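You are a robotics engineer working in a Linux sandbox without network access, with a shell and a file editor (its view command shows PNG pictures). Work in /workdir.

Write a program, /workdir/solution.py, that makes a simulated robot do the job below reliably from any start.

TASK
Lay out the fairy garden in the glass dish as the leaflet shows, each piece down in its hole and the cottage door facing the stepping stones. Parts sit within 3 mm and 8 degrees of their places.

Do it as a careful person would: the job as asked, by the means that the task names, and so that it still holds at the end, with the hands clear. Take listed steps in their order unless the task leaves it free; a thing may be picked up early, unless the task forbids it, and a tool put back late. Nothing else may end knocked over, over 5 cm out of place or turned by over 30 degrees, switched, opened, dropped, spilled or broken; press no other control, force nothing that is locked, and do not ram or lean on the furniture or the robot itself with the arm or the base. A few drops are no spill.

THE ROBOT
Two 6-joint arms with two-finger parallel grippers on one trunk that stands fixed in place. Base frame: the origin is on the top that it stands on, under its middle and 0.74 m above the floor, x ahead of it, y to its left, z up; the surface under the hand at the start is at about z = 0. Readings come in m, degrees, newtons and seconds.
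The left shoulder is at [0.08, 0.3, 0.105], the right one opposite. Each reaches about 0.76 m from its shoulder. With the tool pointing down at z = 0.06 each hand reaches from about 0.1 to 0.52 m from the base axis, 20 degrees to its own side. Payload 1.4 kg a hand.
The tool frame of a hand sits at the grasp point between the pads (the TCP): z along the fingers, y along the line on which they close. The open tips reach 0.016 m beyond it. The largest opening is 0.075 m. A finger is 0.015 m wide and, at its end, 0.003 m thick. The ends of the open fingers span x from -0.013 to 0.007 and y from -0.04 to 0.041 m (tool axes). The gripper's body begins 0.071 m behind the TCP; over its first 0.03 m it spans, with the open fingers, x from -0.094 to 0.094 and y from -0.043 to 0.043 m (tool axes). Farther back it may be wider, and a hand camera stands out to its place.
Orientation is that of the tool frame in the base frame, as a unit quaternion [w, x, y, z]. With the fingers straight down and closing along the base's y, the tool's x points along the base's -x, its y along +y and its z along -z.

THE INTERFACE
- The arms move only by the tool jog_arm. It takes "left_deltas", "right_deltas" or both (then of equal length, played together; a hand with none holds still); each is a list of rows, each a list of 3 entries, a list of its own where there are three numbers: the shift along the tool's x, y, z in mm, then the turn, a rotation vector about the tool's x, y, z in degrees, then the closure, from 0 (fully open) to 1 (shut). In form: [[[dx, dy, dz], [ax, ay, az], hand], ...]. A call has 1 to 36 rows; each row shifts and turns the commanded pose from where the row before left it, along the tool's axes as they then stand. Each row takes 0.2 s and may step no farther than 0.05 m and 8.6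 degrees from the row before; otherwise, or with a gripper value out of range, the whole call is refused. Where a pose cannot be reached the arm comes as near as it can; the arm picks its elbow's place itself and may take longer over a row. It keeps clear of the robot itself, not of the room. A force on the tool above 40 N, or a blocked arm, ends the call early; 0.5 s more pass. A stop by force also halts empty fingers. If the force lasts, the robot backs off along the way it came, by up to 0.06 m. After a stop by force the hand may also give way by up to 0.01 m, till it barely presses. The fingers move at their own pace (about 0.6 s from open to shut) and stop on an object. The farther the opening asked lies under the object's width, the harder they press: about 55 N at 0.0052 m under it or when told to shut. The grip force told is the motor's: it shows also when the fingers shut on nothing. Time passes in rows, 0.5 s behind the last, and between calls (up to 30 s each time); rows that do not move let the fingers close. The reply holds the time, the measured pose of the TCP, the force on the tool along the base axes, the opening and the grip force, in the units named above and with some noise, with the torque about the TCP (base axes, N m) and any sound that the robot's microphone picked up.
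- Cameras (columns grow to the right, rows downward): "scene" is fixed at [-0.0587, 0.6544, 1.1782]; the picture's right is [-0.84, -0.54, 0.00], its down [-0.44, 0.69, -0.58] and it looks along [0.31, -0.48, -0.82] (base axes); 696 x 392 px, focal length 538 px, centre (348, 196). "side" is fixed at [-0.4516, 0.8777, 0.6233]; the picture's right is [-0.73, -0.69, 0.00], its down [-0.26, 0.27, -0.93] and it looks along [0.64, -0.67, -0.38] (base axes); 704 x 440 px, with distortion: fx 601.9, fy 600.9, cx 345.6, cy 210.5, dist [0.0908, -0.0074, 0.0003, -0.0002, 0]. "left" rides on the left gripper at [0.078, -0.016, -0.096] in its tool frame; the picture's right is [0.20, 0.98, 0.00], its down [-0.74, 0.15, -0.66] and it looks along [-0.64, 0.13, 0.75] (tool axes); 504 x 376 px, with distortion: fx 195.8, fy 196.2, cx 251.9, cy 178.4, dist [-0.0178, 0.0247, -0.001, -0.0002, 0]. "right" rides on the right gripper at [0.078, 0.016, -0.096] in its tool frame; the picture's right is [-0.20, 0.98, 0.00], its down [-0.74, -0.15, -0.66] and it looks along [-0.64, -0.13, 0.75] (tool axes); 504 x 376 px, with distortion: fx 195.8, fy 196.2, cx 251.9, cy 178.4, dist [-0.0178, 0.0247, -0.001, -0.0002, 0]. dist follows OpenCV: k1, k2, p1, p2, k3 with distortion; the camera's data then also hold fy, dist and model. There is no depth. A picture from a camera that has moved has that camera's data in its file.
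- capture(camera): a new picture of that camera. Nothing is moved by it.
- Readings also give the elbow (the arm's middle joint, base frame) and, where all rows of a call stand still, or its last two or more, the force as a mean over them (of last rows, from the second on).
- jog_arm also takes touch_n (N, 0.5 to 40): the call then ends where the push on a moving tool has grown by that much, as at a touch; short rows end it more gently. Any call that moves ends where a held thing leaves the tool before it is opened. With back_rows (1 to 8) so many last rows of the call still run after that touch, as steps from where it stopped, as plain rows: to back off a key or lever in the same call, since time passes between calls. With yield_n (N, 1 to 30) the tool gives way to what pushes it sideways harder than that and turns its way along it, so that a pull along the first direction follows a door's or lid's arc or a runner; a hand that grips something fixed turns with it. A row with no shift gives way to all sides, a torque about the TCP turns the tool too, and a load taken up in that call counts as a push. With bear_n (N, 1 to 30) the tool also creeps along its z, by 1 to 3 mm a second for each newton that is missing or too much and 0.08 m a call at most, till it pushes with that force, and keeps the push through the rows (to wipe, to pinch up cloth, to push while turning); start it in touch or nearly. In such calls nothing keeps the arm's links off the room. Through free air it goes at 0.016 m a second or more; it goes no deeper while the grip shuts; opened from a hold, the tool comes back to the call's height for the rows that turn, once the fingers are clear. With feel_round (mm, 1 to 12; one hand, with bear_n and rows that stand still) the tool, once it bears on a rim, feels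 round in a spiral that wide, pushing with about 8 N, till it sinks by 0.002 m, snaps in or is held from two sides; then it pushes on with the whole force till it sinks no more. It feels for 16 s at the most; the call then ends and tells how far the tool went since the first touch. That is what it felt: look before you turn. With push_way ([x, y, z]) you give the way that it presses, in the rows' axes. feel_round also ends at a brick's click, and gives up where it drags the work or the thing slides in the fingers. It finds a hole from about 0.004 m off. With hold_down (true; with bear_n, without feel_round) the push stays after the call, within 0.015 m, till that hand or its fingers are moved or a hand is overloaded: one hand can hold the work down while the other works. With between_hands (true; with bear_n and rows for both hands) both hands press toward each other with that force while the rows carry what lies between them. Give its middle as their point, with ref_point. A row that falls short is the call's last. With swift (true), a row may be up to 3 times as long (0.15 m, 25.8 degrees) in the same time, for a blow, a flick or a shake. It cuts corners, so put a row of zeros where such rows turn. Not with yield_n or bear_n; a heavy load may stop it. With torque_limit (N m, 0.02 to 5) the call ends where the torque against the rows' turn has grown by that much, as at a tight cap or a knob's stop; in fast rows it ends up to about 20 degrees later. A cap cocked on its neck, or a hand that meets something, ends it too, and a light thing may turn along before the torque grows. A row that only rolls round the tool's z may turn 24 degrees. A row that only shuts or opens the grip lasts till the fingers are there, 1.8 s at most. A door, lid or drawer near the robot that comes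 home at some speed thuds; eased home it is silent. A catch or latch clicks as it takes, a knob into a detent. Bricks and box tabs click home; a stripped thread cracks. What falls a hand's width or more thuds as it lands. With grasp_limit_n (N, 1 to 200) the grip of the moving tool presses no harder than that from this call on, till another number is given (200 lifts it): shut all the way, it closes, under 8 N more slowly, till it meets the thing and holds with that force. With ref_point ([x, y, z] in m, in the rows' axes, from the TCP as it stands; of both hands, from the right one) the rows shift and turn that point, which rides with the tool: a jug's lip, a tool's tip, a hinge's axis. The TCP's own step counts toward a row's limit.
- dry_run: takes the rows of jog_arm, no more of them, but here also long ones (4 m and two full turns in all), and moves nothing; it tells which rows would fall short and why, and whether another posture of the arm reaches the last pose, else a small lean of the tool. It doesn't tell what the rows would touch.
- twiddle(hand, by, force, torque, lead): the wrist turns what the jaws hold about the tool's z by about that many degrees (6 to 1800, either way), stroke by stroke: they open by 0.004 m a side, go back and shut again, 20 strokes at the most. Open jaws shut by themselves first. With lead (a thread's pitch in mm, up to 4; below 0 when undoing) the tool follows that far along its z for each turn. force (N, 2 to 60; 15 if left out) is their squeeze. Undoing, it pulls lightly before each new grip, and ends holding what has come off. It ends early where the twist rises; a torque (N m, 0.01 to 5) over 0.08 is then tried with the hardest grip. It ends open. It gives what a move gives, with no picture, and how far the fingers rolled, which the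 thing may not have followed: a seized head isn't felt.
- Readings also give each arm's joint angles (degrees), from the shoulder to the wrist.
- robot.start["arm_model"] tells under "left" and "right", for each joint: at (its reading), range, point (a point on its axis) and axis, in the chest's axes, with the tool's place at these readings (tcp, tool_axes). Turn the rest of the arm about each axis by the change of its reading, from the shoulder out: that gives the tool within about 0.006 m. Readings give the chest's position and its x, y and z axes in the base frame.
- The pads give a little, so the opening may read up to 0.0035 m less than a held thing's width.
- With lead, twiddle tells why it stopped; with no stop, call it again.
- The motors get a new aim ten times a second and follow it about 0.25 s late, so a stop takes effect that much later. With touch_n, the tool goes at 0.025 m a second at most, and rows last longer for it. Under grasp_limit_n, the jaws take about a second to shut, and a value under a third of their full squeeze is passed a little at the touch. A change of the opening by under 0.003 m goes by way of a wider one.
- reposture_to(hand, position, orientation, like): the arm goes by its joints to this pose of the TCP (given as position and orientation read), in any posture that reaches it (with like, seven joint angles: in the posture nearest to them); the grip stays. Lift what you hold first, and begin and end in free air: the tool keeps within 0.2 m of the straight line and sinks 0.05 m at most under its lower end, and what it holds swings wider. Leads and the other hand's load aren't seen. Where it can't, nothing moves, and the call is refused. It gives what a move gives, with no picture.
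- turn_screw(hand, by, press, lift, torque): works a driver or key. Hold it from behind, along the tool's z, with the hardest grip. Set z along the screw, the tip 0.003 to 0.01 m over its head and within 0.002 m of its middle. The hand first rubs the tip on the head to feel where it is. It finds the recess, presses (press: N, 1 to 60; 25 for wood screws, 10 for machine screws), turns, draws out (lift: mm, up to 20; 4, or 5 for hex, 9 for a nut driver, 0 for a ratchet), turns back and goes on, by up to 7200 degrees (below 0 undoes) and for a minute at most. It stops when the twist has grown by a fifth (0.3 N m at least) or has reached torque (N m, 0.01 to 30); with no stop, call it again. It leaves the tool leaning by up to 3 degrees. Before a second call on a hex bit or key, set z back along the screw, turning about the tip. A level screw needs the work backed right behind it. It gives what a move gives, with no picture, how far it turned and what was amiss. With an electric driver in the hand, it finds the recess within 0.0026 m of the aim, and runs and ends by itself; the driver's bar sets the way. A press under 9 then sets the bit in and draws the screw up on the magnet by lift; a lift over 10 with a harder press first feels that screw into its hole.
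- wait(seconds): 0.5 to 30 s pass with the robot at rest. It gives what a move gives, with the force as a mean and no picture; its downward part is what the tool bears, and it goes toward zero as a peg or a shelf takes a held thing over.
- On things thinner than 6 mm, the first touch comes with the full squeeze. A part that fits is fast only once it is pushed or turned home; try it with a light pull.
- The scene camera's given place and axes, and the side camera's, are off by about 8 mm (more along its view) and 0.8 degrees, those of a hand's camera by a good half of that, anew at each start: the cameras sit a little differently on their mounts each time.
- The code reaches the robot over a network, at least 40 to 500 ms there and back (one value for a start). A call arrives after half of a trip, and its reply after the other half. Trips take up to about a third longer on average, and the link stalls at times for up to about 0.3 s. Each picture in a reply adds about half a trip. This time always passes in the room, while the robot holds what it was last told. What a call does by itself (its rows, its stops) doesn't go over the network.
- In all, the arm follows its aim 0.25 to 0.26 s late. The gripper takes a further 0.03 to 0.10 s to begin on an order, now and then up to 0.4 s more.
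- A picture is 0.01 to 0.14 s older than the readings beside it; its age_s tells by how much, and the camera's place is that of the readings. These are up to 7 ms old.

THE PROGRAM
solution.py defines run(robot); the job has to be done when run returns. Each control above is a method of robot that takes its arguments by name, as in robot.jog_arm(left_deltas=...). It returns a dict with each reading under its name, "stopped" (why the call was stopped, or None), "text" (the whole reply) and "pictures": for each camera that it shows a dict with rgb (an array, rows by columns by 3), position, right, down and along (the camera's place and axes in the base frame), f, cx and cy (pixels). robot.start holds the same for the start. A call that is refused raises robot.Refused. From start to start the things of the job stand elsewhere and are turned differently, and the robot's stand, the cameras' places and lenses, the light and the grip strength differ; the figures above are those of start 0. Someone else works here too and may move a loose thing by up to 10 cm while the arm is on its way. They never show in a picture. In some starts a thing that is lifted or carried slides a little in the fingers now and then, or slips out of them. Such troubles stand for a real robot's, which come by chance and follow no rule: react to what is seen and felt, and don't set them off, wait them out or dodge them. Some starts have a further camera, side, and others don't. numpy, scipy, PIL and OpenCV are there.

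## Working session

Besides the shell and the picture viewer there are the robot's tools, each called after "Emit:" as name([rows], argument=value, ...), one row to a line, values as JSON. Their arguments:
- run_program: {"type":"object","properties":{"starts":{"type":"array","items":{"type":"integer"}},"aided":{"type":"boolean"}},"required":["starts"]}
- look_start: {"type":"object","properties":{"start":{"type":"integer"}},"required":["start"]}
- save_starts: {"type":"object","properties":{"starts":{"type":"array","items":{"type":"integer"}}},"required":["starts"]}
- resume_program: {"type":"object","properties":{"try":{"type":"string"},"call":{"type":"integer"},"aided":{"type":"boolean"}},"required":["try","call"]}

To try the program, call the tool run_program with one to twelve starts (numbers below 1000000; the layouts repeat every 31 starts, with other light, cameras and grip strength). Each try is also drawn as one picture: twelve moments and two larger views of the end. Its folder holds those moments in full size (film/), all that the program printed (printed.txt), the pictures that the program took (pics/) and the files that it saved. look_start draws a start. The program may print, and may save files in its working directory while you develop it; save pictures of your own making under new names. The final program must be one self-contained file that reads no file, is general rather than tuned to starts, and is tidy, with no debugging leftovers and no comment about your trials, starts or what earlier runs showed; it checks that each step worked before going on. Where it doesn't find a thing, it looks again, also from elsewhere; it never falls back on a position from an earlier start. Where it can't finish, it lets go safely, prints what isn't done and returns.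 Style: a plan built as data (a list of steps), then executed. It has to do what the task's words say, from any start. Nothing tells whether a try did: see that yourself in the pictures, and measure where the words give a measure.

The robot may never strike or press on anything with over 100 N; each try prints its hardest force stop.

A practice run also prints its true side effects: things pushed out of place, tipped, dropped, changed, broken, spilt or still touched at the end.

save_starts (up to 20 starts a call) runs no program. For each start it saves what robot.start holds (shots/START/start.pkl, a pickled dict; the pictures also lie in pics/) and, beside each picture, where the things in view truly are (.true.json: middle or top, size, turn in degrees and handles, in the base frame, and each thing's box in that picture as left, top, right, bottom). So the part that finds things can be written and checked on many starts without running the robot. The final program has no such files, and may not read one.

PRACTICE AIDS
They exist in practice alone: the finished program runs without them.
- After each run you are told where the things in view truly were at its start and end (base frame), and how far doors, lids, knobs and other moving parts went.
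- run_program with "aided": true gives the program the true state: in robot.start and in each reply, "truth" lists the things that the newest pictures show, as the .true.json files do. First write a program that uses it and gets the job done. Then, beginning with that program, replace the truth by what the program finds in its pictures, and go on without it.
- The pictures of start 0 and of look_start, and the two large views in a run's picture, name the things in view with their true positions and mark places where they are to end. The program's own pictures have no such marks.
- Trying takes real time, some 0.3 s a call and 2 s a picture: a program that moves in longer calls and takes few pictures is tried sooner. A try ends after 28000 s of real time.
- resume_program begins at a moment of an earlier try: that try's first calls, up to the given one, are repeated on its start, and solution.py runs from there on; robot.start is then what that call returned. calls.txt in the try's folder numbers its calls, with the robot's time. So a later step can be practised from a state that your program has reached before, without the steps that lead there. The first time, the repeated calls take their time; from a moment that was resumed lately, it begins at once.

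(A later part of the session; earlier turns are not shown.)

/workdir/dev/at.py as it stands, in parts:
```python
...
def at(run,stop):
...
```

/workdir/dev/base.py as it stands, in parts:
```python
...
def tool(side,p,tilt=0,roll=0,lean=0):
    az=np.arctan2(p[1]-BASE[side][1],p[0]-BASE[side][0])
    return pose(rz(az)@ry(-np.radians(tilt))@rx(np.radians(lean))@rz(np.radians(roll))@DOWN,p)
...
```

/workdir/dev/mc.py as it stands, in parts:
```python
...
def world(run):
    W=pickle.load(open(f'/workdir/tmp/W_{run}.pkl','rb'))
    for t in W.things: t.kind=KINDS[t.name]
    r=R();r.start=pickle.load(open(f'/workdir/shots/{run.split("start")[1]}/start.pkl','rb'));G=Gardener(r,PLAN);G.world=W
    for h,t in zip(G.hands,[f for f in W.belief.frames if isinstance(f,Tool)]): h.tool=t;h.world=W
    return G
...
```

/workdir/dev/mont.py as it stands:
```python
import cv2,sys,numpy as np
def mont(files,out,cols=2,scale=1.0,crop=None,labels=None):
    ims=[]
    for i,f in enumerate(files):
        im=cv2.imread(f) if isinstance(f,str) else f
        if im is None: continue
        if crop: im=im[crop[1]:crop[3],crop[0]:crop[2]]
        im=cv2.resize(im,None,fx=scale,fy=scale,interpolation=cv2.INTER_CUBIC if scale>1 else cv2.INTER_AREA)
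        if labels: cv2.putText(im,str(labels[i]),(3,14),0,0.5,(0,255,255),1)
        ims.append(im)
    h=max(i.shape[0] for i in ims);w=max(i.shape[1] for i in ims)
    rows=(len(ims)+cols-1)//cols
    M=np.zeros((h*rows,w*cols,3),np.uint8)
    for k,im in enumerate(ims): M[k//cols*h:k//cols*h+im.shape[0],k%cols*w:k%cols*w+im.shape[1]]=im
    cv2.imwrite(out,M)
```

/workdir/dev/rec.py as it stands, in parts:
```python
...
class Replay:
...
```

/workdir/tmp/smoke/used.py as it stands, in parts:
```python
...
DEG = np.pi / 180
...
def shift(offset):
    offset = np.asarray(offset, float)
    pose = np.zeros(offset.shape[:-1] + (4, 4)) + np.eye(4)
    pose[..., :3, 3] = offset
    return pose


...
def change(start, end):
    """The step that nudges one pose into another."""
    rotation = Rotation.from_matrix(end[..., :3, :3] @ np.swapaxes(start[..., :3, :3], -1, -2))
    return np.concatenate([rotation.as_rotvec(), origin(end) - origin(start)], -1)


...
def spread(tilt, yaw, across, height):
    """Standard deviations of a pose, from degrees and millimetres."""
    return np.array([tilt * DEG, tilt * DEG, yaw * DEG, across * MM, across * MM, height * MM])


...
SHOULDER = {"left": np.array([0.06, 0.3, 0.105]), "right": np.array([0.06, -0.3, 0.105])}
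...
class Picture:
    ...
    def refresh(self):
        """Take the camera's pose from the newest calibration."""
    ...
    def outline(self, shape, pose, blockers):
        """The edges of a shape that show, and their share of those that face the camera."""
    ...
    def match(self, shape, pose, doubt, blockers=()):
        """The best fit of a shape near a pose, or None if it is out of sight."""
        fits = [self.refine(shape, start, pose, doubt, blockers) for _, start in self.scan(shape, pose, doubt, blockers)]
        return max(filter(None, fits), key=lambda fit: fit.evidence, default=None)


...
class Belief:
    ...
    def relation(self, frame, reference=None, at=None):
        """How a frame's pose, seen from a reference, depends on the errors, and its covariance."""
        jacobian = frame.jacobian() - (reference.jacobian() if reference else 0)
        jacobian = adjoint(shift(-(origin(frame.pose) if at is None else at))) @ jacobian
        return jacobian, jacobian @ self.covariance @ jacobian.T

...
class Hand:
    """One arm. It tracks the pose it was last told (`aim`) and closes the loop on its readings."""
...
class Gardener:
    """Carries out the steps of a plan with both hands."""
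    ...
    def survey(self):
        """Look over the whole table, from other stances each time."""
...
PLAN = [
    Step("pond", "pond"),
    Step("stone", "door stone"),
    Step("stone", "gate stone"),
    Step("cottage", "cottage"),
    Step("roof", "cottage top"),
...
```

View /workdir/runs/036_start94/film.png

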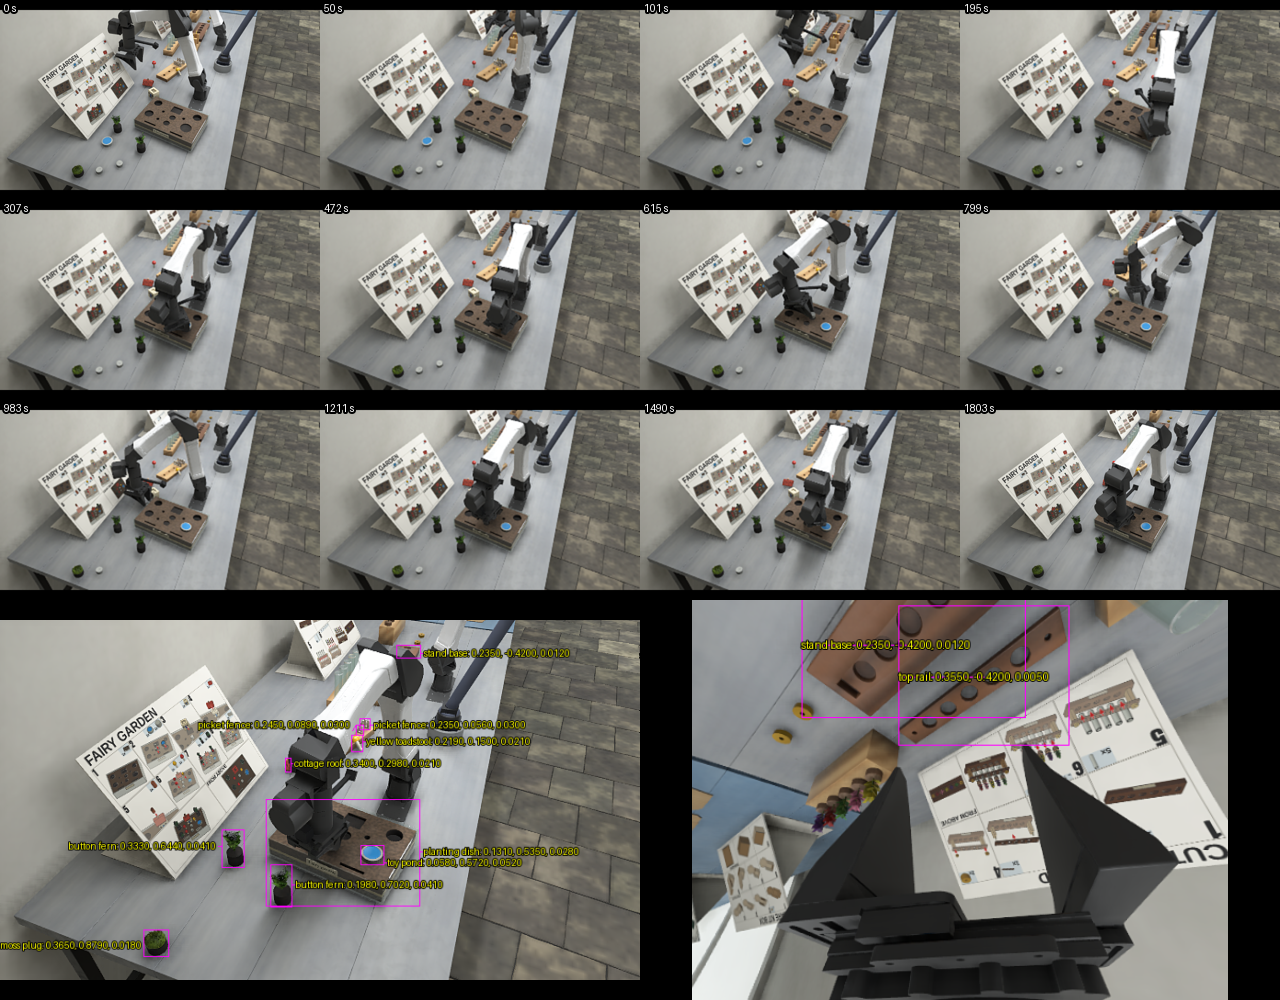

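```bash
cd /workdir/dev; cat ../src/p4_belief.py; cat sv.py rec.py
```

```text
# ---------------------------------------------------------------------------- estimation

class Belief:
    """An extended Kalman filter over the errors of all frames."""

    def __init__(self):
        self.frames = []
        self.covariance = np.zeros((0, 0))

    def add(self, frame, deviations):
        self.frames.append(frame)
        self.covariance = block_diag(self.covariance, np.diag(np.square(deviations)))
        return slice(len(self.covariance) - len(deviations), len(self.covariance))

    def relation(self, frame, reference=None, at=None):
        """How a frame's pose, seen from a reference, depends on the errors, and its covariance."""
        jacobian = frame.jacobian() - (reference.jacobian() if reference else 0)
        jacobian = adjoint(shift(-(origin(frame.pose) if at is None else at))) @ jacobian
        return jacobian, jacobian @ self.covariance @ jacobian.T

    def correct(self, jacobian, information, pull):
        """Take in a measurement of jacobian @ errors, given in information form."""
        cross = self.covariance @ jacobian.T
        gain = cross @ np.linalg.inv(np.eye(len(pull)) + information @ jacobian @ cross)
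        self.covariance -= gain @ information @ cross.T
        self.covariance = (self.covariance + self.covariance.T) / 2
        errors = gain @ pull
        for frame in self.frames:
            frame.absorb(errors[frame.slots])


class Frame:
    """An uncertain pose within a parent frame, or on the table if it has none."""

    def __init__(self, belief, parent, local, deviations):
        self.belief, self.parent, self.local = belief, parent, local
        self.slots = belief.add(self, deviations)

    @property
    def pose(self):
        return self.parent.pose @ self.local if self.parent else self.local

    def absorb(self, step):
        self.local = nudged(self.local, step)

    def twists(self):
        place = shift(origin(self.local))
        return adjoint(self.parent.pose @ place if self.parent else place)

    def jacobian(self):
        jacobian = self.parent.jacobian() if self.parent else np.zeros((6, len(self.belief.covariance)))
        jacobian[:, self.slots] = self.twists()
        return jacobian

    def loosen(self, deviations, keep=1.0):
        """Add doubt; with keep=0, forget all that was known of this frame's errors."""
        covariance = self.belief.covariance
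        covariance[self.slots] *= keep
        covariance[:, self.slots] *= keep
        covariance[self.slots, self.slots] += np.diag(np.square(deviations))


class Linkage(Frame):
    """An arm's joints, whose errors are an offset and a sag under weight for each."""

    def __init__(self, belief, base):
        self.errors = np.r_[np.zeros(6), 0, 0.08, 0.12, 0.3, 0.6, 0.15] * DEG
        offsets, sags = (0.7, 0.8, 0.8, 2.5, 2.5, 2.5), (0, 0.05, 0.1, 0.3, 0.3, 0.2)
        super().__init__(belief, base, np.eye(4), np.r_[offsets, sags] * DEG)
        self.assume(np.zeros(6))

    def bias(self, joints):
        return self.errors[:6] + self.errors[6:] * gravity_torques(joints)

    def assume(self, joints):
        self.joints, self.torques = joints, gravity_torques(joints)
        self.absorb(0)

    def absorb(self, step):
        self.errors += step
        *self.links, self.local = link_poses(self.joints + self.errors[:6] + self.errors[6:] * self.torques)

    def twists(self):
        base = self.parent.pose
        axes = np.array([adjoint(base @ link)[:, axis] for link, axis in zip(self.links, JOINT_AXES)]).T
        return np.c_[axes, axes * self.torques]


class Tool(Frame):
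    """Where a hand truly is. Its own error is the play that the arm's model leaves over."""

    PLAY = spread(0.15, 0.17, 0.65, 0.5)

    def __init__(self, belief, side):
        self.base = Frame(belief, None, shift(SHOULDER[side]), spread(0.8, 0.4, 8, 4))
        self.linkage = Linkage(belief, self.base)
        palm = Frame(belief, self.linkage, shift((0.9 * MM, 0, -2.7 * MM)), spread(0.15, 0.15, 0.5, 0.8))
        super().__init__(belief, palm, np.eye(4), self.PLAY)

    def assume(self, joints):
        """Set the joint readings. The farther they moved, the less is known of the play."""
        moved = abs(joints - self.linkage.joints).max()
        if moved > 0:
            keep = 0.8 * np.exp(-moved / (25 * DEG)) if moved > 0.12 * DEG else 1
            self.local = nudged(np.eye(4), keep * change(np.eye(4), self.local))
            self.loosen(self.PLAY * np.sqrt(1 - keep ** 2), keep)
            self.linkage.assume(joints)

    def pose_at(self, joints):
        return self.base.pose @ link_poses(joints + self.linkage.bias(joints))[-1] @ self.parent.local @ self.local

    def joints_for(self, pose):
        """The joint readings at which the hand truly has this pose."""
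        true = joint_angles(inverse(self.base.pose) @ pose @ inverse(self.parent.local @ self.local))
        return true - self.linkage.bias(true - self.linkage.errors[:6])
from core import *
from rec import tape
NAMES=['pond','stone','stone','cottage','roof','chimney','yellow toadstool','red toadstool','red toadstool','fern','fern','moss','fence','fence']
TN={'pond':'toy pond','stone':'stepping stone','cottage':'toy cottage','roof':'cottage roof','chimney':'chimney pot','fern':'button fern','moss':'moss plug','fence':'picket fence','dish':'planting dish','holder':'ornament holder','leaflet':'fairy garden leaflet'}
def load(run,stop=66):
    W=World(NAMES);B=W.belief;T={h:Tool(B,h) for h in SHOULDER};C={h:Frame(B,T[h],mount(h),spread(.3,.3,4,4)) for h in T};P=[];tr=[]
    for i,(n,k,r) in enumerate(tape(run)):
        if i>stop: break
        tr+=r.get('truth',[])
        if n=='capture':
            h=k['camera'];p=r['pictures'][h]
            P.append(Picture(p,C[h],joint_angles(shift(-SHOULDER[h])@camT(p)@inverse(mount(h))),fingers_shape(75)) if h in T else Picture(p,Frame(B,None,camT(p),spread(.5,.5,7,7))))
    for h in T:
        for p in [p for p in P if p.camera is C[h]][:3]:
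            p.refresh();A,S=B.relation(T[h],C[h]);f=p.match(p.fingers,T[h].pose,S);B.correct(A,*tempered(f,p,p.fingers))
    return W,P,tr
if __name__=='__main__':
  for run in sys.argv[1:]:
    t=time.time();W,P,tr=load(run);W.take_stock(P,FOUND);W.map_clutter(P);o=[]
    for th in W.things:
        c=[u for u in tr if u['name']==TN.get(th.name,th.name)]
        if not th.known: o.append(th.name+' LOST')
        elif c: u=min(c,key=lambda u:length(th.centre-u['centre']));o.append(f"{th.name[:5]} {((th.centre-u['centre'])*1000).round().astype(int)}"+(f" y{(np.arctan2(th.pose[1,0],th.pose[0,0])/DEG-u['yaw']+90)%360-90:.0f}" if th.kind.yaws else '')+(f" t{th.tilt/DEG:.0f}/{u['tilt']}" if u['tilt'] or th.tilt>.1 else ''))
    print(run,round(time.time()-t),'s',' | '.join(o))
import pickle,sys,time
class Rec:
    def __init__(s,robot):
        s._r=robot;s.start=robot.start;s.Refused=robot.Refused;s._f=open('tape.pkl','wb');s.n=0
        pickle.dump(('start',{},dict(robot.start)),s._f)
    def __getattr__(s,name):
        def call(**kw):
            s.n+=1
            if s.n>1250: raise RuntimeError('cap')
            try: r=getattr(s._r,name)(**kw)
            except s.Refused as e:
                pickle.dump((name,kw,'refused '+str(e)),s._f);s._f.flush();raise
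            pickle.dump((name,kw,dict(r)),s._f);s._f.flush();s.last=r
            if r.get('truth'): s.truth=r['truth']
            return r
        return call
def tape(run):
    import glob
    d=run if run.startswith('/') else sorted(glob.glob(f'/workdir/runs/*{run}'))[-1]
    with open(d+'/tape.pkl','rb') as f:
        while True:
            try: yield pickle.load(f)
            except Exception: return
class End(BaseException): pass
class Replay:
    class Refused(Exception): pass
    def __init__(s,run,stop=None): s._t=tape(run);s.start=next(s._t)[2];s.n=0;s.stop=stop;s.truth=s.start.get('truth')
    def __getattr__(s,name):
        def call(**kw):
            s.n+=1
            if s.stop and s.n>s.stop: raise End('stop')
            try: n,k,r=next(s._t)
            except StopIteration: raise End('tape over')
            if n!=name: raise End(f'diverged at {s.n}: {name} vs {n}')
            if isinstance(r,str): raise s.Refused(r)
            if r.get('truth'): s.truth=r['truth']
            s.last=r
            return r
        return call
```

```bash
cd /workdir/dev; cat ../src/p3_vision.py; sed -n '/^FINGER/,$p' ../src/p2_shapes.py
```

```text
# ----------------------------------------------------------------------------- pictures

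DIRECTIONS = 8
Outline = namedtuple("Outline", "point pixel normal weight side")
Patches = namedtuple("Patches", "point weight paint")
Fit = namedtuple("Fit", "score evidence pose information pull shown")


class Picture:
    """One picture, with the means to compare a posed shape with it."""

    def __init__(self, data, camera, joints=None, fingers=None):
        self.rgb = np.ascontiguousarray(data["rgb"], np.uint8)
        self.size = np.array(self.rgb.shape[1::-1])
        self.focal = np.array([data["f"], data.get("fy", data["f"])])
        self.middle = np.array([data["cx"], data["cy"]])
        self.distortion = np.array(data.get("dist", np.zeros(5)), float)
        self.camera, self.joints, self.fingers = camera, joints, fingers
        self.refresh()

    def refresh(self):
        """Take the camera's pose from the newest calibration."""
        self.blockers = [(ROBOT_STANDS, np.eye(4))]
        if self.joints is not None:
            self.camera.parent.assume(self.joints)
            self.blockers.append((self.fingers, self.camera.parent.pose))
        self.pose = self.camera.pose
        self.eye = origin(self.pose)

    def project(self, points):
        local = (points - self.eye) @ self.pose[:3, :3]
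        depth = np.maximum(local[..., Z], 1e-4)
        x, y = np.clip(local[..., X] / depth, -2, 2), np.clip(local[..., Y] / depth, -2, 2)
        k1, k2, p1, p2, k3 = self.distortion
        r = x * x + y * y
        gain = 1 + r * (k1 + r * (k2 + r * k3))
        bent = [x * gain + 2 * p1 * x * y + p2 * (r + 2 * x * x), y * gain + p1 * (r + 2 * y * y) + 2 * p2 * x * y]
        return self.middle + self.focal * np.stack(bent, -1)

    def scale(self, point):
        """Pixels to a metre at a point."""
        return self.focal[0] / length(point - self.eye)

    def sees(self, points, blockers=()):
        pixels = self.project(points)
        seen = ((pixels > 3) & (pixels < self.size - 4)).all(-1)
        for shape, pose in [*self.blockers, *blockers]:
            if not seen.any():
                break
            local = apply(inverse(pose), np.vstack([self.eye, points]))
            eye, local = local[0], local[1:]
            rays = unit(local - eye)
            for solid in shape.solids:
                towards = solid.centre - eye
                close = seen & (towards @ towards - (rays @ towards) ** 2 < solid.radius ** 2)
                if close.any():
                    seen[close] = ~solid.hides(eye, local[close])
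        return seen

    @staticmethod
    def sample(image, pixels):
        pixels = pixels.astype(np.float32)
        if pixels.ndim == 2:
            return cv2.remap(image, pixels[None], None, cv2.INTER_LINEAR)[0]
        return cv2.remap(image, pixels, None, cv2.INTER_LINEAR)

    @cached_property
    def clear(self):
        """1 where the robot is not in the way."""
        mask = np.ones(self.rgb.shape[:2], np.uint8)
        for shape, pose in self.blockers:
            for solid in shape.solids:
                corners = apply(pose, solid.corners)
                ahead = corners[(corners - self.eye) @ self.pose[:3, Z] > 5 * MM]
                if len(ahead):
                    cv2.fillConvexPoly(mask, cv2.convexHull(self.project(ahead).astype(np.int32)), 0)
        return cv2.erode(mask, np.ones((5, 5)))

    @cached_property
    def white(self):
        """The colour of the grey table in this picture."""
        table = grid(np.arange(0, 0.6, 0.01), np.arange(-0.7, 0.8, 0.01), [0])
        table = table[self.sees(table)]
        sources = [self.sample(self.rgb, self.project(table))] if len(table) else []
        for colours in sources + [self.rgb[::4, ::4].reshape(-1, 3)]:
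            high, low = colours.max(1).astype(float), colours.min(1)
            grey = colours[(high > 80) & (low > 0.76 * high) & (high < 250)]
            if len(grey) > 150:
                blueness = grey[:, 2] / grey[:, 0]
                return np.median(grey[blueness >= np.median(blueness)], 0).astype(np.float32)
        return np.full(3, 150, np.float32)

    def paint_maps(self):
        """For each paint, how well each pixel agrees with it (0 to 100)."""
        hue, saturation, value = cv2.split(cv2.cvtColor(self.rgb / self.white, cv2.COLOR_RGB2HSV))
        hue[hue > 300] -= 360
        green = np.ascontiguousarray(self.rgb[..., 1])
        contrast = green / (cv2.medianBlur(green, 61) + np.float32(1))
        maps = []
        for bands in PAINTS.values():
            agreement = np.float32(1)
            for channel, (a, b, c, d) in zip((hue, saturation, value, contrast), bands):
                agreement = np.minimum(agreement, np.minimum((channel - a) / (b - a), (d - channel) / (d - c)))
            maps.append((100 * np.maximum(agreement, 0)).astype(np.int8))
        return maps

    def paint(self, name):
        return self.responses[DIRECTIONS + PAINT_INDEX[name]].view(np.uint8)

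    @cached_property
    def gradients(self):
        """The slopes of each colour along the rows and the columns, in 32nds of a level a pixel."""
        smooth = cv2.GaussianBlur(self.rgb.astype(np.float32), (0, 0), 0.6)
        return [cv2.Scharr(smooth, cv2.CV_32F, *order).astype(np.int16) for order in ((1, 0), (0, 1))]

    @cached_property
    def responses(self):
        """Maps (-100 to 100) of edges in each direction, followed by those of the paints."""
        gx, gy = (cv2.GaussianBlur(gradient / np.float32(32), (0, 0), 0.7) for gradient in self.gradients)
        xx, yy, xy = (np.einsum("ijk,ijk->ij", a, b) for a, b in ((gx, gx), (gy, gy), (gx, gy)))
        gain = 100 / (xx + yy + 30)
        angles = np.arange(DIRECTIONS, dtype=np.float32) * 2 * np.pi / DIRECTIONS
        maps = [((xx - yy) * np.cos(angle) + 2 * xy * np.sin(angle)) * gain for angle in angles]
        maps = np.concatenate([np.array(maps, np.int8), self.paint_maps()])
        maps[:, [0, -1]] = maps[:, :, [0, -1]] = 0
        return maps

    def outline(self, shape, pose, blockers):
        """The edges of a shape that show, and their share of those that face the camera."""
        edges = shape.edges
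        view = apply(inverse(pose), self.eye[None]) - edges.point
        first, second = (view * edges.face).sum(1) > 0, (view * edges.other_face).sum(1) > 0
        edges = subset(edges, np.where(edges.sharp, first | second, first ^ second))
        points = apply(pose, edges.point)
        pixels = self.project(points)
        along = (self.project(points + 0.1 * edges.along @ pose[:3, :3].T) - pixels) * 10
        outline = Outline(points, pixels, unit(along[:, ::-1] * (-1, 1)), length(along) * edges.trust, edges.side)
        seen = self.sees(points, [(shape, pose), *blockers])
        return subset(outline, seen), edges.trust[seen].sum() / max(edges.trust.sum(), 1e-9)

    def patches(self, shape, pose, blockers):
        """The painted spots of a shape that show; small marks count for more than their area."""
        spots = shape.spots
        area = spots.area * (unit(apply(inverse(pose), self.eye[None]) - spots.point) * spots.face).sum(1)
        patches = subset(Patches(apply(pose, spots.point), area, spots.paint), area > 0.2 * spots.area)
        patches = subset(patches, self.sees(patches.point, [(shape, pose), *blockers]))
        weight = patches.weight / np.sqrt(np.bincount(patches.paint, patches.weight)[patches.paint])
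        return patches._replace(weight=weight / max(weight.sum(), 1e-9))

    def lookup(self, channels, pixels):
        columns = np.clip(pixels[..., 0], 0, self.size[0] - 1)
        rows = np.clip(pixels[..., 1], 0, self.size[1] - 1)
        return self.responses.ravel().take((channels * self.size[1] + rows) * self.size[0] + columns)

    def nearest_edges(self, outline, reach):
        """How far along each normal the picture's edge lies, and how clear it is (0 to 1)."""
        steps = np.arange(-reach - 0.5, reach + 0.51, 0.5)
        probes = outline.pixel[:, None] + steps[:, None] * outline.normal[:, None]
        gx, gy = (cv2.remap(image, probes.astype(np.float32), None, cv2.INTER_CUBIC) / 32 for image in self.gradients)
        across = gx * outline.normal[:, None, :1] + gy * outline.normal[:, None, 1:]
        strength = length(across) * (across.sum(-1) * outline.side[:, None] >= 0)
        clarity = (strength ** 2 / ((gx * gx + gy * gy).sum(-1) + 12)) ** 2
        before, here, after = strength[:, :-2], strength[:, 1:-1], strength[:, 2:]
        clarity = clarity[:, 1:-1] * ((here >= before) & (here > after))
        best = (clarity * np.sqrt(here) / (1 + 2 * (steps[1:-1] / reach) ** 2)).argmax(1)
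        before, here, after, clarity = (v[np.arange(len(best)), best] for v in (before, here, after, clarity))
        between = np.clip(0.25 * (before - after) / np.minimum(before - 2 * here + after, -1e-6), -0.5, 0.5)
        return steps[best + 1] + between, clarity

    def scan(self, shape, pose, doubt, blockers):
        """Coarse search round a pose, as wide as its covariance: (merit, pose) pairs, best first."""
        outline, patches = self.outline(shape, pose, blockers)[0], self.patches(shape, pose, blockers)
        if len(outline.point) < 6 or len(patches.point) < 2:
            return []
        outline = subset(outline, np.searchsorted(np.cumsum(outline.weight), np.arange(0.5, 70) / 70 * outline.weight.sum()))
        patches = subset(patches, np.searchsorted(np.cumsum(patches.weight), np.arange(0.5, 35) / 35))
        direction = np.arctan2(outline.normal[:, 1], outline.normal[:, 0]) * DIRECTIONS / np.pi
        channels = np.r_[direction.round().astype(int) % DIRECTIONS, patches.paint + DIRECTIONS].astype(np.int32)
        points = apply(inverse(pose), np.vstack([outline.point, patches.point]))
        values, vectors = np.linalg.eigh(doubt)
        root = vectors * np.sqrt(np.maximum(values, 0))

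        # Split the doubt into what slides the shape across the picture and what deforms it.
        pixels = self.project(apply(pose, points))
        motion = (self.project(apply(nudged(pose, 0.01 * root.T), points)) - pixels) / 0.01
        slide = motion.mean(1)
        unslide = np.linalg.solve(slide.T @ slide + 0.3 * np.eye(2), slide.T)
        draws = np.random.default_rng(0).normal(size=(60, 6))
        draws -= draws @ slide @ unslide
        deformation = np.sqrt(np.square(np.tensordot(draws, motion, 1)).sum(-1).mean())
        draws = np.vstack([np.zeros(6), draws[:int(8 * deformation ** 2)]])
        reach = np.minimum(3 * length(slide.T) + 1, 70)
        stride = 1 if reach.max() < 7 else 2 if reach.max() < 30 else 3
        slides = grid(*(np.arange(-(r // stride), r // stride + 1) * stride for r in reach)).astype(np.int32)
        cost = np.square(slides @ unslide).sum(1)
        slides, cost = slides[cost < 12], cost[cost < 12]
        found = []
        for draw, pixels in zip(draws, self.project(apply(nudged(pose, draws @ root.T), points))):
            merit = self.lookup(channels, pixels.round().astype(np.int32) + slides[:, None]).mean(1) / 100 - 0.004 * cost
            best = merit.argmax()
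            found.append((merit[best], root @ (draw + slides[best] @ unslide)))
        found.sort(key=lambda pair: -pair[0])
        return [(merit, nudged(pose, step)) for merit, step in found[:3]]

    def refine(self, shape, start, pose, doubt, blockers, reaches=(4, 3, 2, 2, 1.5)):
        """Pull a shape from `start` onto the picture's edges, with (pose, doubt) as the prior."""
        step = change(pose, start)
        for reach in reaches:
            current = nudged(pose, step)
            outline, shown = self.outline(shape, current, blockers)
            if len(outline.point) < 6:
                return None
            offset, clarity = self.nearest_edges(outline, reach)
            moved = self.project(outline.point + 1e-5 * np.eye(3)[:, None]) - outline.pixel
            slope = (moved * outline.normal).sum(-1).T / 1e-5
            jacobian = np.c_[np.cross(outline.point - origin(current), slope), slope]
            target = offset + jacobian @ step
            for _ in range(3):
                weight = 2 * outline.weight * clarity / (1 + (offset / (0.3 * reach)) ** 2) ** 1.5
                information, pull = (jacobian.T * weight) @ jacobian, (jacobian.T * weight) @ target
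                step = doubt @ np.linalg.solve(np.eye(6) + information @ doubt, pull)
                offset = target - jacobian @ step
        current = nudged(pose, step)
        edges = np.average(clarity * np.exp(-0.5 * (offset / 0.7) ** 2), weights=outline.weight + 1e-9)
        score = edges * self.painted(shape, current, blockers)
        extent = (outline.weight / self.scale(outline.point)).sum() / shape.radius
        return Fit(score, score * extent ** 0.75, current, information, pull, shown)

    def painted(self, shape, pose, blockers):
        """How well the picture's colours agree with those of a posed shape (0 to 1)."""
        patches = self.patches(shape, pose, blockers)
        pixels = self.project(patches.point).round().astype(int)
        return self.lookup(patches.paint + DIRECTIONS, pixels) @ patches.weight / 100

    def match(self, shape, pose, doubt, blockers=()):
        """The best fit of a shape near a pose, or None if it is out of sight."""
        fits = [self.refine(shape, start, pose, doubt, blockers) for _, start in self.scan(shape, pose, doubt, blockers)]
        return max(filter(None, fits), key=lambda fit: fit.evidence, default=None)
FINGER = np.array([(16, 5.5, -7.5, -0.2, 2.7), (-10.5, 5.4, -31.1, 1.2, 7.5),
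                   (-42, 5.5, -59.1, 2.8, 20.5), (-66, 5.5, -80, 4, 25)])


@lru_cache
def fingers_shape(opening):
    """The gripper as its own camera sees it."""
    parts = [Solid(box(45, 50, -120, -64, x=-40), trust=0)]
    for side in (1, -1):
        cuts = np.array([[(x, side * (y + opening / 2), z) for x in (front, back) for y in (inner, outer)]
                         for z, front, back, inner, outer in FINGER])
        parts += [Solid(np.vstack(pair), "dark", trust=0) for pair in itertools.pairwise(cuts)]
        parts.append(Stroke([cuts[2, 2], cuts[0, 2], cuts[0, 0], *cuts[:3, 1]], (1, 0, 0)))
    return Shape(*parts)


# The arms' bases and the mast's foot, which hide what stands behind them.
ROBOT_STANDS = Shape(*(Solid(turned((radius, 0), (radius, height)) + (x, y, 0), "dark")
                       for x, y, radius, height in ((60, 300, 35, 120), (60, -300, 35, 120), (0, 0, 48, 45), (0, 0, 38, 90))),
                     step=20)
```

```bash
cd /workdir/dev; cat > _t.py <<'EOF'
from at import *
np.set_printoptions(precision=1,suppress=True,linewidth=200)
for run,stops in (('036_start94',(66,190,700)),('036_start110',(66,)),('036_start107',(66,)),('036_start111',(66,)),('036_start99',(66,))):
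  for stop in stops:
    G=at(run,stop)
    for h in G.hands:
        print(run,stop,h.side,'cam',change(h.mount,h.camera.local)/spread(1,1,1,1),'palm',change(np.eye(4),h.tool.parent.local)/spread(1,1,1,1),'base',change(shift(SHOULDER[h.side]),h.tool.base.local)/spread(1,1,1,1),h.tool.linkage.errors[:6]/DEG)
EOF
python _t.py 2>&1 | tail -26; ./lg 036_start94 260 520 'DRY|swoop|hover|watch' 170 | head -70
```

```text
036_start94 66 left cam [-0.3  0.2  0.0  7.2 -2.2 -6.1] palm [-0.0  0.1  0.0  1.9 -0.0 -2.9] base [  0.2  -0.4   0.0 -14.4  -3.5   0.3] [ 0.0 -0.2 -0.7 -3.0  0.8 -0.7]
036_start94 66 right cam [-0.4  0.2 -0.0 -8.3 -2.3  5.5] palm [ 0.1 -0.2  0.0  0.5 -0.1 -2.7] base [-0.6 -0.3  0.1 10.7 -8.3  3.4] [ 0.3 -0.4  0.3  2.0 -0.2  1.2]
036_start94 190 left cam [-0.3  0.2  0.0  7.2 -2.2 -6.0] palm [-0.0  0.0 -0.0  2.0  0.0 -2.8] base [  0.1  -0.4  -0.0 -14.2  -2.5  -0.4] [-0.1 -0.2 -0.4 -3.0  0.7 -0.7]
036_start94 190 right cam [-0.4  0.2 -0.0 -8.3 -2.3  5.5] palm [ 0.1 -0.2  0.0  0.5 -0.1 -2.7] base [-0.6 -0.3  0.1 10.9 -7.3  3.4] [ 0.3 -0.4  0.3  2.0 -0.2  1.2]
036_start94 700 left cam [-0.3  0.2  0.0  7.2 -2.2 -6.0] palm [-0.0  0.0 -0.0  2.2  0.1 -4.2] base [  0.0  -0.4  -0.0 -13.5  -3.1   0.7] [-0.1 -0.1 -0.4 -3.6  0.7 -0.7]
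036_start94 700 right cam [-0.4  0.2 -0.0 -8.3 -2.3  5.5] palm [ 0.1 -0.2  0.0  0.5 -0.1 -2.7] base [-0.6 -0.3  0.1 12.1 -8.3  3.5] [ 0.3 -0.3  0.3  2.0 -0.2  1.2]
036_start110 66 left cam [-0.4  0.0 -0.3 -3.2 -0.1  5.2] palm [-0.0 -0.1  0.0  0.8 -0.0 -2.7] base [ 0.2 -1.3  0.0  3.2  5.7  2.2] [ 0.0  0.6  0.2  0.4 -0.1  0.7]
036_start110 66 right cam [-0.5 -0.2 -0.3 -2.3 -4.9 11.5] palm [ 0.1 -0.1  0.0  0.7 -0.3 -2.8] base [ 0.2 -1.0  0.2 -3.3  2.0  1.8] [ 0.5  0.4 -0.1 -1.3  1.3  2.7]
036_start107 66 left cam [-0.1  0.0 -0.2 -3.8 -3.1  8.0] palm [-0.1 -0.1 -0.0  0.9  0.0 -2.8] base [-0.0 -0.6 -0.1  5.5 -1.3  1.5] [-0.3 -0.1  0.4  1.3 -1.4 -1.8]
036_start107 66 right cam [-0.1 -0.3 -0.1 -4.1 -3.4  4.2] palm [ 0.1 -0.1  0.0  0.6 -0.1 -2.8] base [ 0.2 -0.7  0.1  1.0 -7.3  1.7] [0.3 0.0 0.1 1.0 1.0 0.8]
036_start111 66 left cam [-0.2  0.2  0.4 -1.9  5.7  6.8] palm [ 0.0 -0.3 -0.0  0.7  0.3 -2.8] base [ 0.7 -0.7 -0.0 18.5  1.2  2.4] [-0.1  0.3  0.0  2.9 -1.0 -1.4]
036_start111 66 right cam [-0.4 -0.4 -0.3  4.1  3.0 -3.8] palm [ 0.1 -0.1 -0.0  0.9 -0.2 -2.7] base [  0.0  -1.2  -0.0 -11.9   2.4   0.6] [-0.1  0.4 -0.0 -3.8  0.2 -5.2]
036_start99 66 left cam [-0.6  0.0  0.0  1.1  1.3 -1.5] palm [-0.0 -0.1 -0.0  0.9  0.4 -2.7] base [-0.2 -0.5 -0.2 -7.1 -2.5  1.2] [-0.6 -0.0 -0.1 -0.6 -2.8  6.6]
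036_start99 66 right cam [ 0.1  0.4 -0.3  2.6  1.1  1.5] palm [ 0.2 -0.1  0.0  0.9 -0.4 -2.8] base [ 0.0 -0.5  0.2  6.6  3.5  2.3] [0.5 0.3 0.4 2.7 1.8 0.8]
260 landed 6 0.2 of 2.9 [-0.2 0 -0.2 1.7 0.2 -5.8] [-0.1 2.9 10.4] | err [1.3 0 0.9] tilt 0/1 foot 049
266 landed 7 0.1 of 2.9 [-0.2 0 -0.1 -1.3 1.5 -5.9] [0.1 2.0 9.7] | err [1.3 -0.3 1.0] tilt 0/1 foot 049
269 landed 8 -0.1 of 2.9 [0 -0.2 0.2 -0.5 -1.7 -6.1] [-1.2 2.2 8.1] | err [1.6 -0.1 1.2] tilt 0/1 foot 048
278 landed 9 -1.0 of 2.9 [0.3 0 0.1 -4.4 0.6 -7.0] [0.4 3.2 9.8] | err [1.5 -0.4 1.0] tilt 0/1 foot 05
282 landed 10 -0.4 of 3.1 [-0.2 -0.1 0.2 -3.8 -3.2 -6.4] [0 2.6 9.6] | err [0.8 0.4 0.5] tilt 0/1 foot 05
289 landed 11 -0.4 of 3.2 [0 -0.1 -0.1 -0.3 -4.1 -6.4] [-0.6 2.3 9.8] | err [1.3 0.3 0.5] tilt 0/1 foot 05
294 landed 12 -0.4 of 3.2 [-0.3 0 -0.1 1.8 -4.1 -6.4] [0.8 4.2 8.5] | err [1.3 0.3 0.5] tilt 0/1 foot 049
301 landed 13 0.2 of 3.3 [-0.1 -0.5 0.1 4.9 -1.0 -5.8] [-0.5 3.6 11.7] | err [1.2 0.2 -0.1] tilt 0/1 foot 049
305 landed 14 -0.2 of 3.3 [-0.2 -0.1 0.2 3.8 1.4 -6.2] [1.0 4.1 10.7] | err [1.3 -0.2 0.3] tilt 0/1 foot 05
311 landed 15 -0.1 of 3.2 [0.1 0 -0.2 1.8 4.8 -6.1] [-1.2 1.3 10.9] | err [1.3 0.4 0.2] tilt 0/1 foot 049
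315 landed 16 0 of 3.3 [0 0.1 -0.1 -0.8 3.9 -6.0] [-0.7 3.5 11.1] | err [0.8 0.4 0] tilt 0/1 foot 049
321 landed 17 -0.2 of 3.2 [-0.2 0 -0.1 -4.0 2.1 -6.3] [-1.1 3.7 11.4] | err [1.0 0.1 0.3] tilt 0/1 foot 05
Setback: the left hand does not get the pond into its hole.
330 landed 0 -0.5 of 0 [-0.2 0 0 -0.1 -0.6 -0.5] [1.6 1.7 10.0] | err [2.1 -5.4 0.6] tilt 0/1 foot 0
334 verify 0.83 False | err [2.4 -6.1 0] tilt 0/0 foot 0
334 ROUTE pond left cost 0.2 tilt 0 width 44 pond [32.7 22.6 102.2 59.3 -1.0 33.9]
337 sight pond 0.85 [0 0 0.1 -0.2 0.1 -0.0] | err [2.1 -5.9 0] tilt 0/0 foot 0
339 sight pond 0.79 [0 0 0.2 0.1 0 -0.0] | err [2.1 -5.9 0] tilt 0/0 foot 0
342 down 0 [0 0.1 0 -0.8 0.4 -0.6] | err [2.2 -5.9 0] tilt 0/0 foot 0
344 held 42.00 [0 -0.2 0 0.2 0 -0.5] | err [1.2 -5.6 0] tilt 0/0 foot 0
354 landed 0 3.1 of 5.7 [-0.3 -0.1 -0.1 -0.1 -0.5 -2.9] [0 3.5 8.0] | err [1.2 0.7 0] tilt 0/1 foot 047
355 landed 0 3.8 of 5.7 [-0.4 -0.1 -0.1 -0.4 -0.3 -2.2] [-0.9 4.4 16.4] | err [1.4 0.6 -0.7] tilt 0/1 foot 047
359 verify 0.89 True [-0.1 0.1 0.1 0.2 0.2 -0.1] | err [-0.2 0.1 -0.0] tilt 0/0 foot 044
362 verify 0.82 True [-0.2 0.3 0.3 0.1 0.2 -0.2] | err [-0.2 0.1 -0.1] tilt 0/0 foot 044
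362 ROUTE stone left cost 3.9 tilt 15 width 24 door stone [58.8 56.1 50.1 72.3 -15.4 110.8]
365 sight stone 0.10 [0 0 0 0 0 0] | err [-51.2 -54.0 -0.5] tilt 0/0 foot 0
Setback: the stone is not where it was.
Looking for the stone.
381 find stone [(0.64, 3.82, 173, 818, 0, 0)]
381 searched stone True | err [3.0 -4.1 -0.5] tilt 0/0 foot 0
381 ROUTE stone left cost 4.9 tilt 20 width 24 door stone [86.9 58.8 46.6 73.2 18.5 -102.8]
384 sight stone 0.69 [0 0 0 0 -0.1 0] | err [3.0 -4.2 -0.5] tilt 0/0 foot 0
386 sight stone 0.71 [0 0 0 0.2 -0.1 -0.0] | err [3.4 -4.2 -0.5] tilt 0/0 foot 0
388 down 0 [0.2 0 0.3 -0.2 1.1 -0.4] | err [3.5 -4.1 -0.5] tilt 0/0 foot 0
390 held 22.50 [0 0 0 -0.2 0 -0.3] | err [2.5 -4.2 -0.5] tilt 0/0 foot 0
400 landed 0 1.6 of 4.5 [-0.2 -0.4 0.3 -0.3 -0.8 -4.4] [1.6 1.5 8.5] | err [1.4 0.5 -2.0] tilt 0/2 foot 05
406 landed 1 0.5 of 3.8 [-0.4 -0.2 0.4 -0.2 -0.4 -5.5] [2.4 0 8.0] | err [0.3 1.0 -0.9] tilt 0/2 foot 05
415 landed 2 0.3 of 3.6 [-0.5 -0.6 0.7 -0.3 -1.0 -5.8] [1.5 0.3 8.7] | err [1.4 0.6 -0.6] tilt 1/3 foot 05
424 landed 3 0.2 of 3.5 [-0.7 -0.4 0.5 -1.4 -0.5 -5.9] [4.8 0.9 9.9] | err [0.5 1.0 -0.6] tilt 1/3 foot 05
430 landed 4 0.6 of 3.4 [-0.8 -0.5 0.4 2.2 -3.1 -5.4] [2.0 0.2 6.2] | err [0.9 0.6 0] tilt 1/3 foot 049
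436 landed 5 -0.1 of 3.2 [-0.5 -0.3 0.4 1.3 2.0 -6.2] [3.5 0.8 10.0] | err [0.8 0.6 -0.3] tilt 1/3 foot 05
441 landed 6 0.2 of 3.2 [-0.7 -0.5 0.6 2.5 1.2 -5.9] [3.3 1.1 8.8] | err [0.6 0.3 -0.6] tilt 1/3 foot 05
449 landed 7 -0.2 of 3.2 [-0.4 -0.3 0.6 -1.8 1.3 -6.2] [2.2 0.6 7.9] | err [0.9 0.3 -0.2] tilt 0/3 foot 05
453 landed 8 0 of 3.2 [-0.5 -0.6 0.4 -1.5 -2.1 -6.1] [2.2 -0.2 8.1] | err [1.6 0.6 -0.4] tilt 1/3 foot 05
462 landed 9 -0.3 of 3.3 [-0.8 -0.5 0.4 -4.6 -0.6 -6.4] [2.1 1.4 7.3] | err [0.7 0.1 -0.0] tilt 1/3 foot 05
466 landed 10 0.1 of 3.4 [-0.8 -0.2 0.2 -3.7 -2.9 -5.9] [0.8 0.7 6.4] | err [0.8 0.5 -0.5] tilt 1/3 foot 05
472 landed 11 0.7 of 3.4 [-0.8 -0.8 0.7 -0.7 -4.3 -5.4] [2.5 0 6.5] | err [0.8 0.8 -0.1] tilt 1/3 foot 049
476 landed 12 0.7 of 3.2 [-0.7 -0.1 0.3 2.4 -2.8 -5.3] [1.8 -1.0 7.5] | err [0.7 0.4 -0.1] tilt 1/3 foot 049
482 landed 13 0.2 of 3.1 [-0.9 -0.7 0.4 5.1 -1.8 -5.9] [1.7 -0.6 6.4] | err [1.0 0.4 -0.5] tilt 1/3 foot 049
486 landed 14 -0.1 of 3.1 [-0.7 -0.1 0.3 3.7 1.5 -6.1] [2.8 0 8.8] | err [0.3 0.1 -0.3] tilt 1/3 foot 05
492 landed 15 -0.2 of 3.1 [-0.6 -0.8 0.2 3.0 3.6 -6.3] [0.9 -1.9 8.1] | err [0.1 1.0 -0.1] tilt 1/3 foot 05
496 landed 16 -0.5 of 3.2 [-0.6 -0.2 0.1 -1.8 4.9 -6.6] [1.7 0.6 7.6] | err [0.9 0.7 0.1] tilt 1/3 foot 05
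502 landed 17 0 of 3.3 [-0.8 -0.6 0.4 -3.2 1.6 -6.1] [2.4 -0.5 8.1] | err [0.3 1.0 -0.4] tilt 1/3 foot 05
Setback: the left hand does not get the stone into its hole.
507 regained [-0.1 0.3 0.5 -0.6 0.1 -0.1]
511 regained [-0.1 0.3 0.4 -0.7 0 -0.2]
514 regained [0.1 -0.5 0.1 -0.3 0 0.2]
518 landed 0 -0.6 of 0 [-0.7 -1.1 0.5 0.2 -1.1 -0.7] [2.0 -5.2 14.3] | err [1.9 -4.0 0.2] tilt 1/2 foot 0
```

```bash
cd /workdir/dev; cat core.py; cat > _t.py <<'EOF'
from at import *
np.set_printoptions(precision=1,suppress=True,linewidth=200)
run='036_start94'
R=Replay(run,66);G=Gardener(R,PLAN);pics=[]
sf=Hand.see_fingers
def see(s,p):
    p.refresh();J,D=s.world.belief.relation(s.tool,s.camera);f=p.match(p.fingers,s.tool.pose,D)
    sf(s,p);print(s.side,round(f.score,2),change(s.mount,s.camera.local)/spread(1,1,1,1),np.sqrt(np.diag(s.world.belief.covariance)[s.camera.slots])/spread(1,1,1,1));pics.append((s,p))
Hand.see_fingers=see
try: G.survey()
except End: pass
o=[]
for s,p in (pics[0],pics[3],pics[16]):
    p.refresh();ol,_=p.outline(p.fingers,s.tool.pose,[]);im=cv2.resize(p.rgb,None,fx=3,fy=3,interpolation=cv2.INTER_CUBIC)
    for u in ol.pixel: cv2.circle(im,tuple(((u+.5)*3-.5).round().astype(int)),1,(255,0,0),-1)
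    o.append(im[200:800,200:1400])
cv2.imwrite('/workdir/tmp/v.png',np.vstack(o[:2])[...,::-1])
EOF
python _t.py 2>&1 | grep -E '^(left|right)' | sed -n '1,6p;15,19p'
```

```text
import sys,pickle,time;sys.path.insert(0,'/workdir/dev')
log=lambda *a:None
import glob
for f in [g.split('/')[-1][:-3] for g in sorted(glob.glob('/workdir/src/p*.py'))]: exec(compile(open(f'/workdir/src/{f}.py').read(),f'/workdir/src/{f}.py','exec'))
from mont import mont
np.set_printoptions(precision=2,suppress=True,linewidth=170)
def camT(p):
    u,_,v=np.linalg.svd(np.array([p['right'],p['down'],p['along']]).T);T=shift(p['position']);T[:3,:3]=u@v;return T
def mount(h):
    R=np.array([[0.2022,-0.73864,-0.64306],[0.97934,0.15254,0.13272],[0,-0.65661,0.75423]]);T=shift([.0781,-.016,-.0967]);u,_,v=np.linalg.svd(R);T[:3,:3]=u@v
    return T if h=='left' else np.diag([1,-1,1,1.])@T@np.diag([-1,1,1,1.])
def overlay(pic,items,h=45,k=4,centre=None,text=''):
    c=pic.project(apply(items[0][1],items[0][0].centre[None]) if centre is None else centre[None])[0].round()
    im=cv2.resize(cv2.getRectSubPix(pic.rgb,(2*h+1,2*h+1),tuple(c))[...,::-1],None,fx=k,fy=k,interpolation=cv2.INTER_CUBIC)
    for it in items:
        for u in pic.outline(it[0],it[1],it[2] if len(it)>2 else [])[0].pixel:
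            v=((u-c+h+.5)*k).astype(int)
            if (v>=0).all() and (v<len(im)).all(): im[v[1],v[0]]=(255,255,0);im[v[1]-1,v[0]]=(255,0,255)
    if pic.joints is not None: im=im[::-1,::-1].copy()
    cv2.putText(im,text,(3,12),0,.42,(0,255,255),1);return im
left 0.86 [-0.1 -0.   0.1  7.4 -1.6 -5.7] [0.2 0.3 0.2 0.5 0.7 0.5]
left 0.77 [-0.3  0.1  0.   7.2 -2.1 -5.9] [0.2 0.2 0.2 0.4 0.5 0.3]
left 0.8 [-0.3  0.1 -0.   7.2 -2.2 -6. ] [0.1 0.1 0.1 0.3 0.4 0.3]
left 0.76 [-0.3  0.1  0.   7.2 -2.2 -6. ] [0.1 0.1 0.1 0.3 0.4 0.2]
left 0.88 [-0.3  0.1 -0.   7.2 -2.2 -6. ] [0.1 0.1 0.1 0.2 0.3 0.2]
left 0.85 [-0.3  0.1 -0.   7.2 -2.2 -6.1] [0.1 0.1 0.1 0.2 0.3 0.2]
left 0.89 [-0.3  0.1  0.   7.2 -2.2 -6. ] [0.1 0.1 0.1 0.1 0.2 0.1]
right 0.86 [-0.4  0.1 -0.  -8.2 -2.2  5.7] [0.2 0.2 0.2 0.4 0.6 0.3]
right 0.83 [-0.3  0.1  0.1 -8.3 -2.   5.6] [0.1 0.1 0.2 0.3 0.4 0.2]
right 0.9 [-0.3  0.2  0.1 -8.3 -2.   5.6] [0.1 0.1 0.1 0.2 0.3 0.2]
right 0.86 [-0.4  0.2  0.  -8.3 -2.1  5.6] [0.1 0.1 0.1 0.2 0.3 0.2]
```

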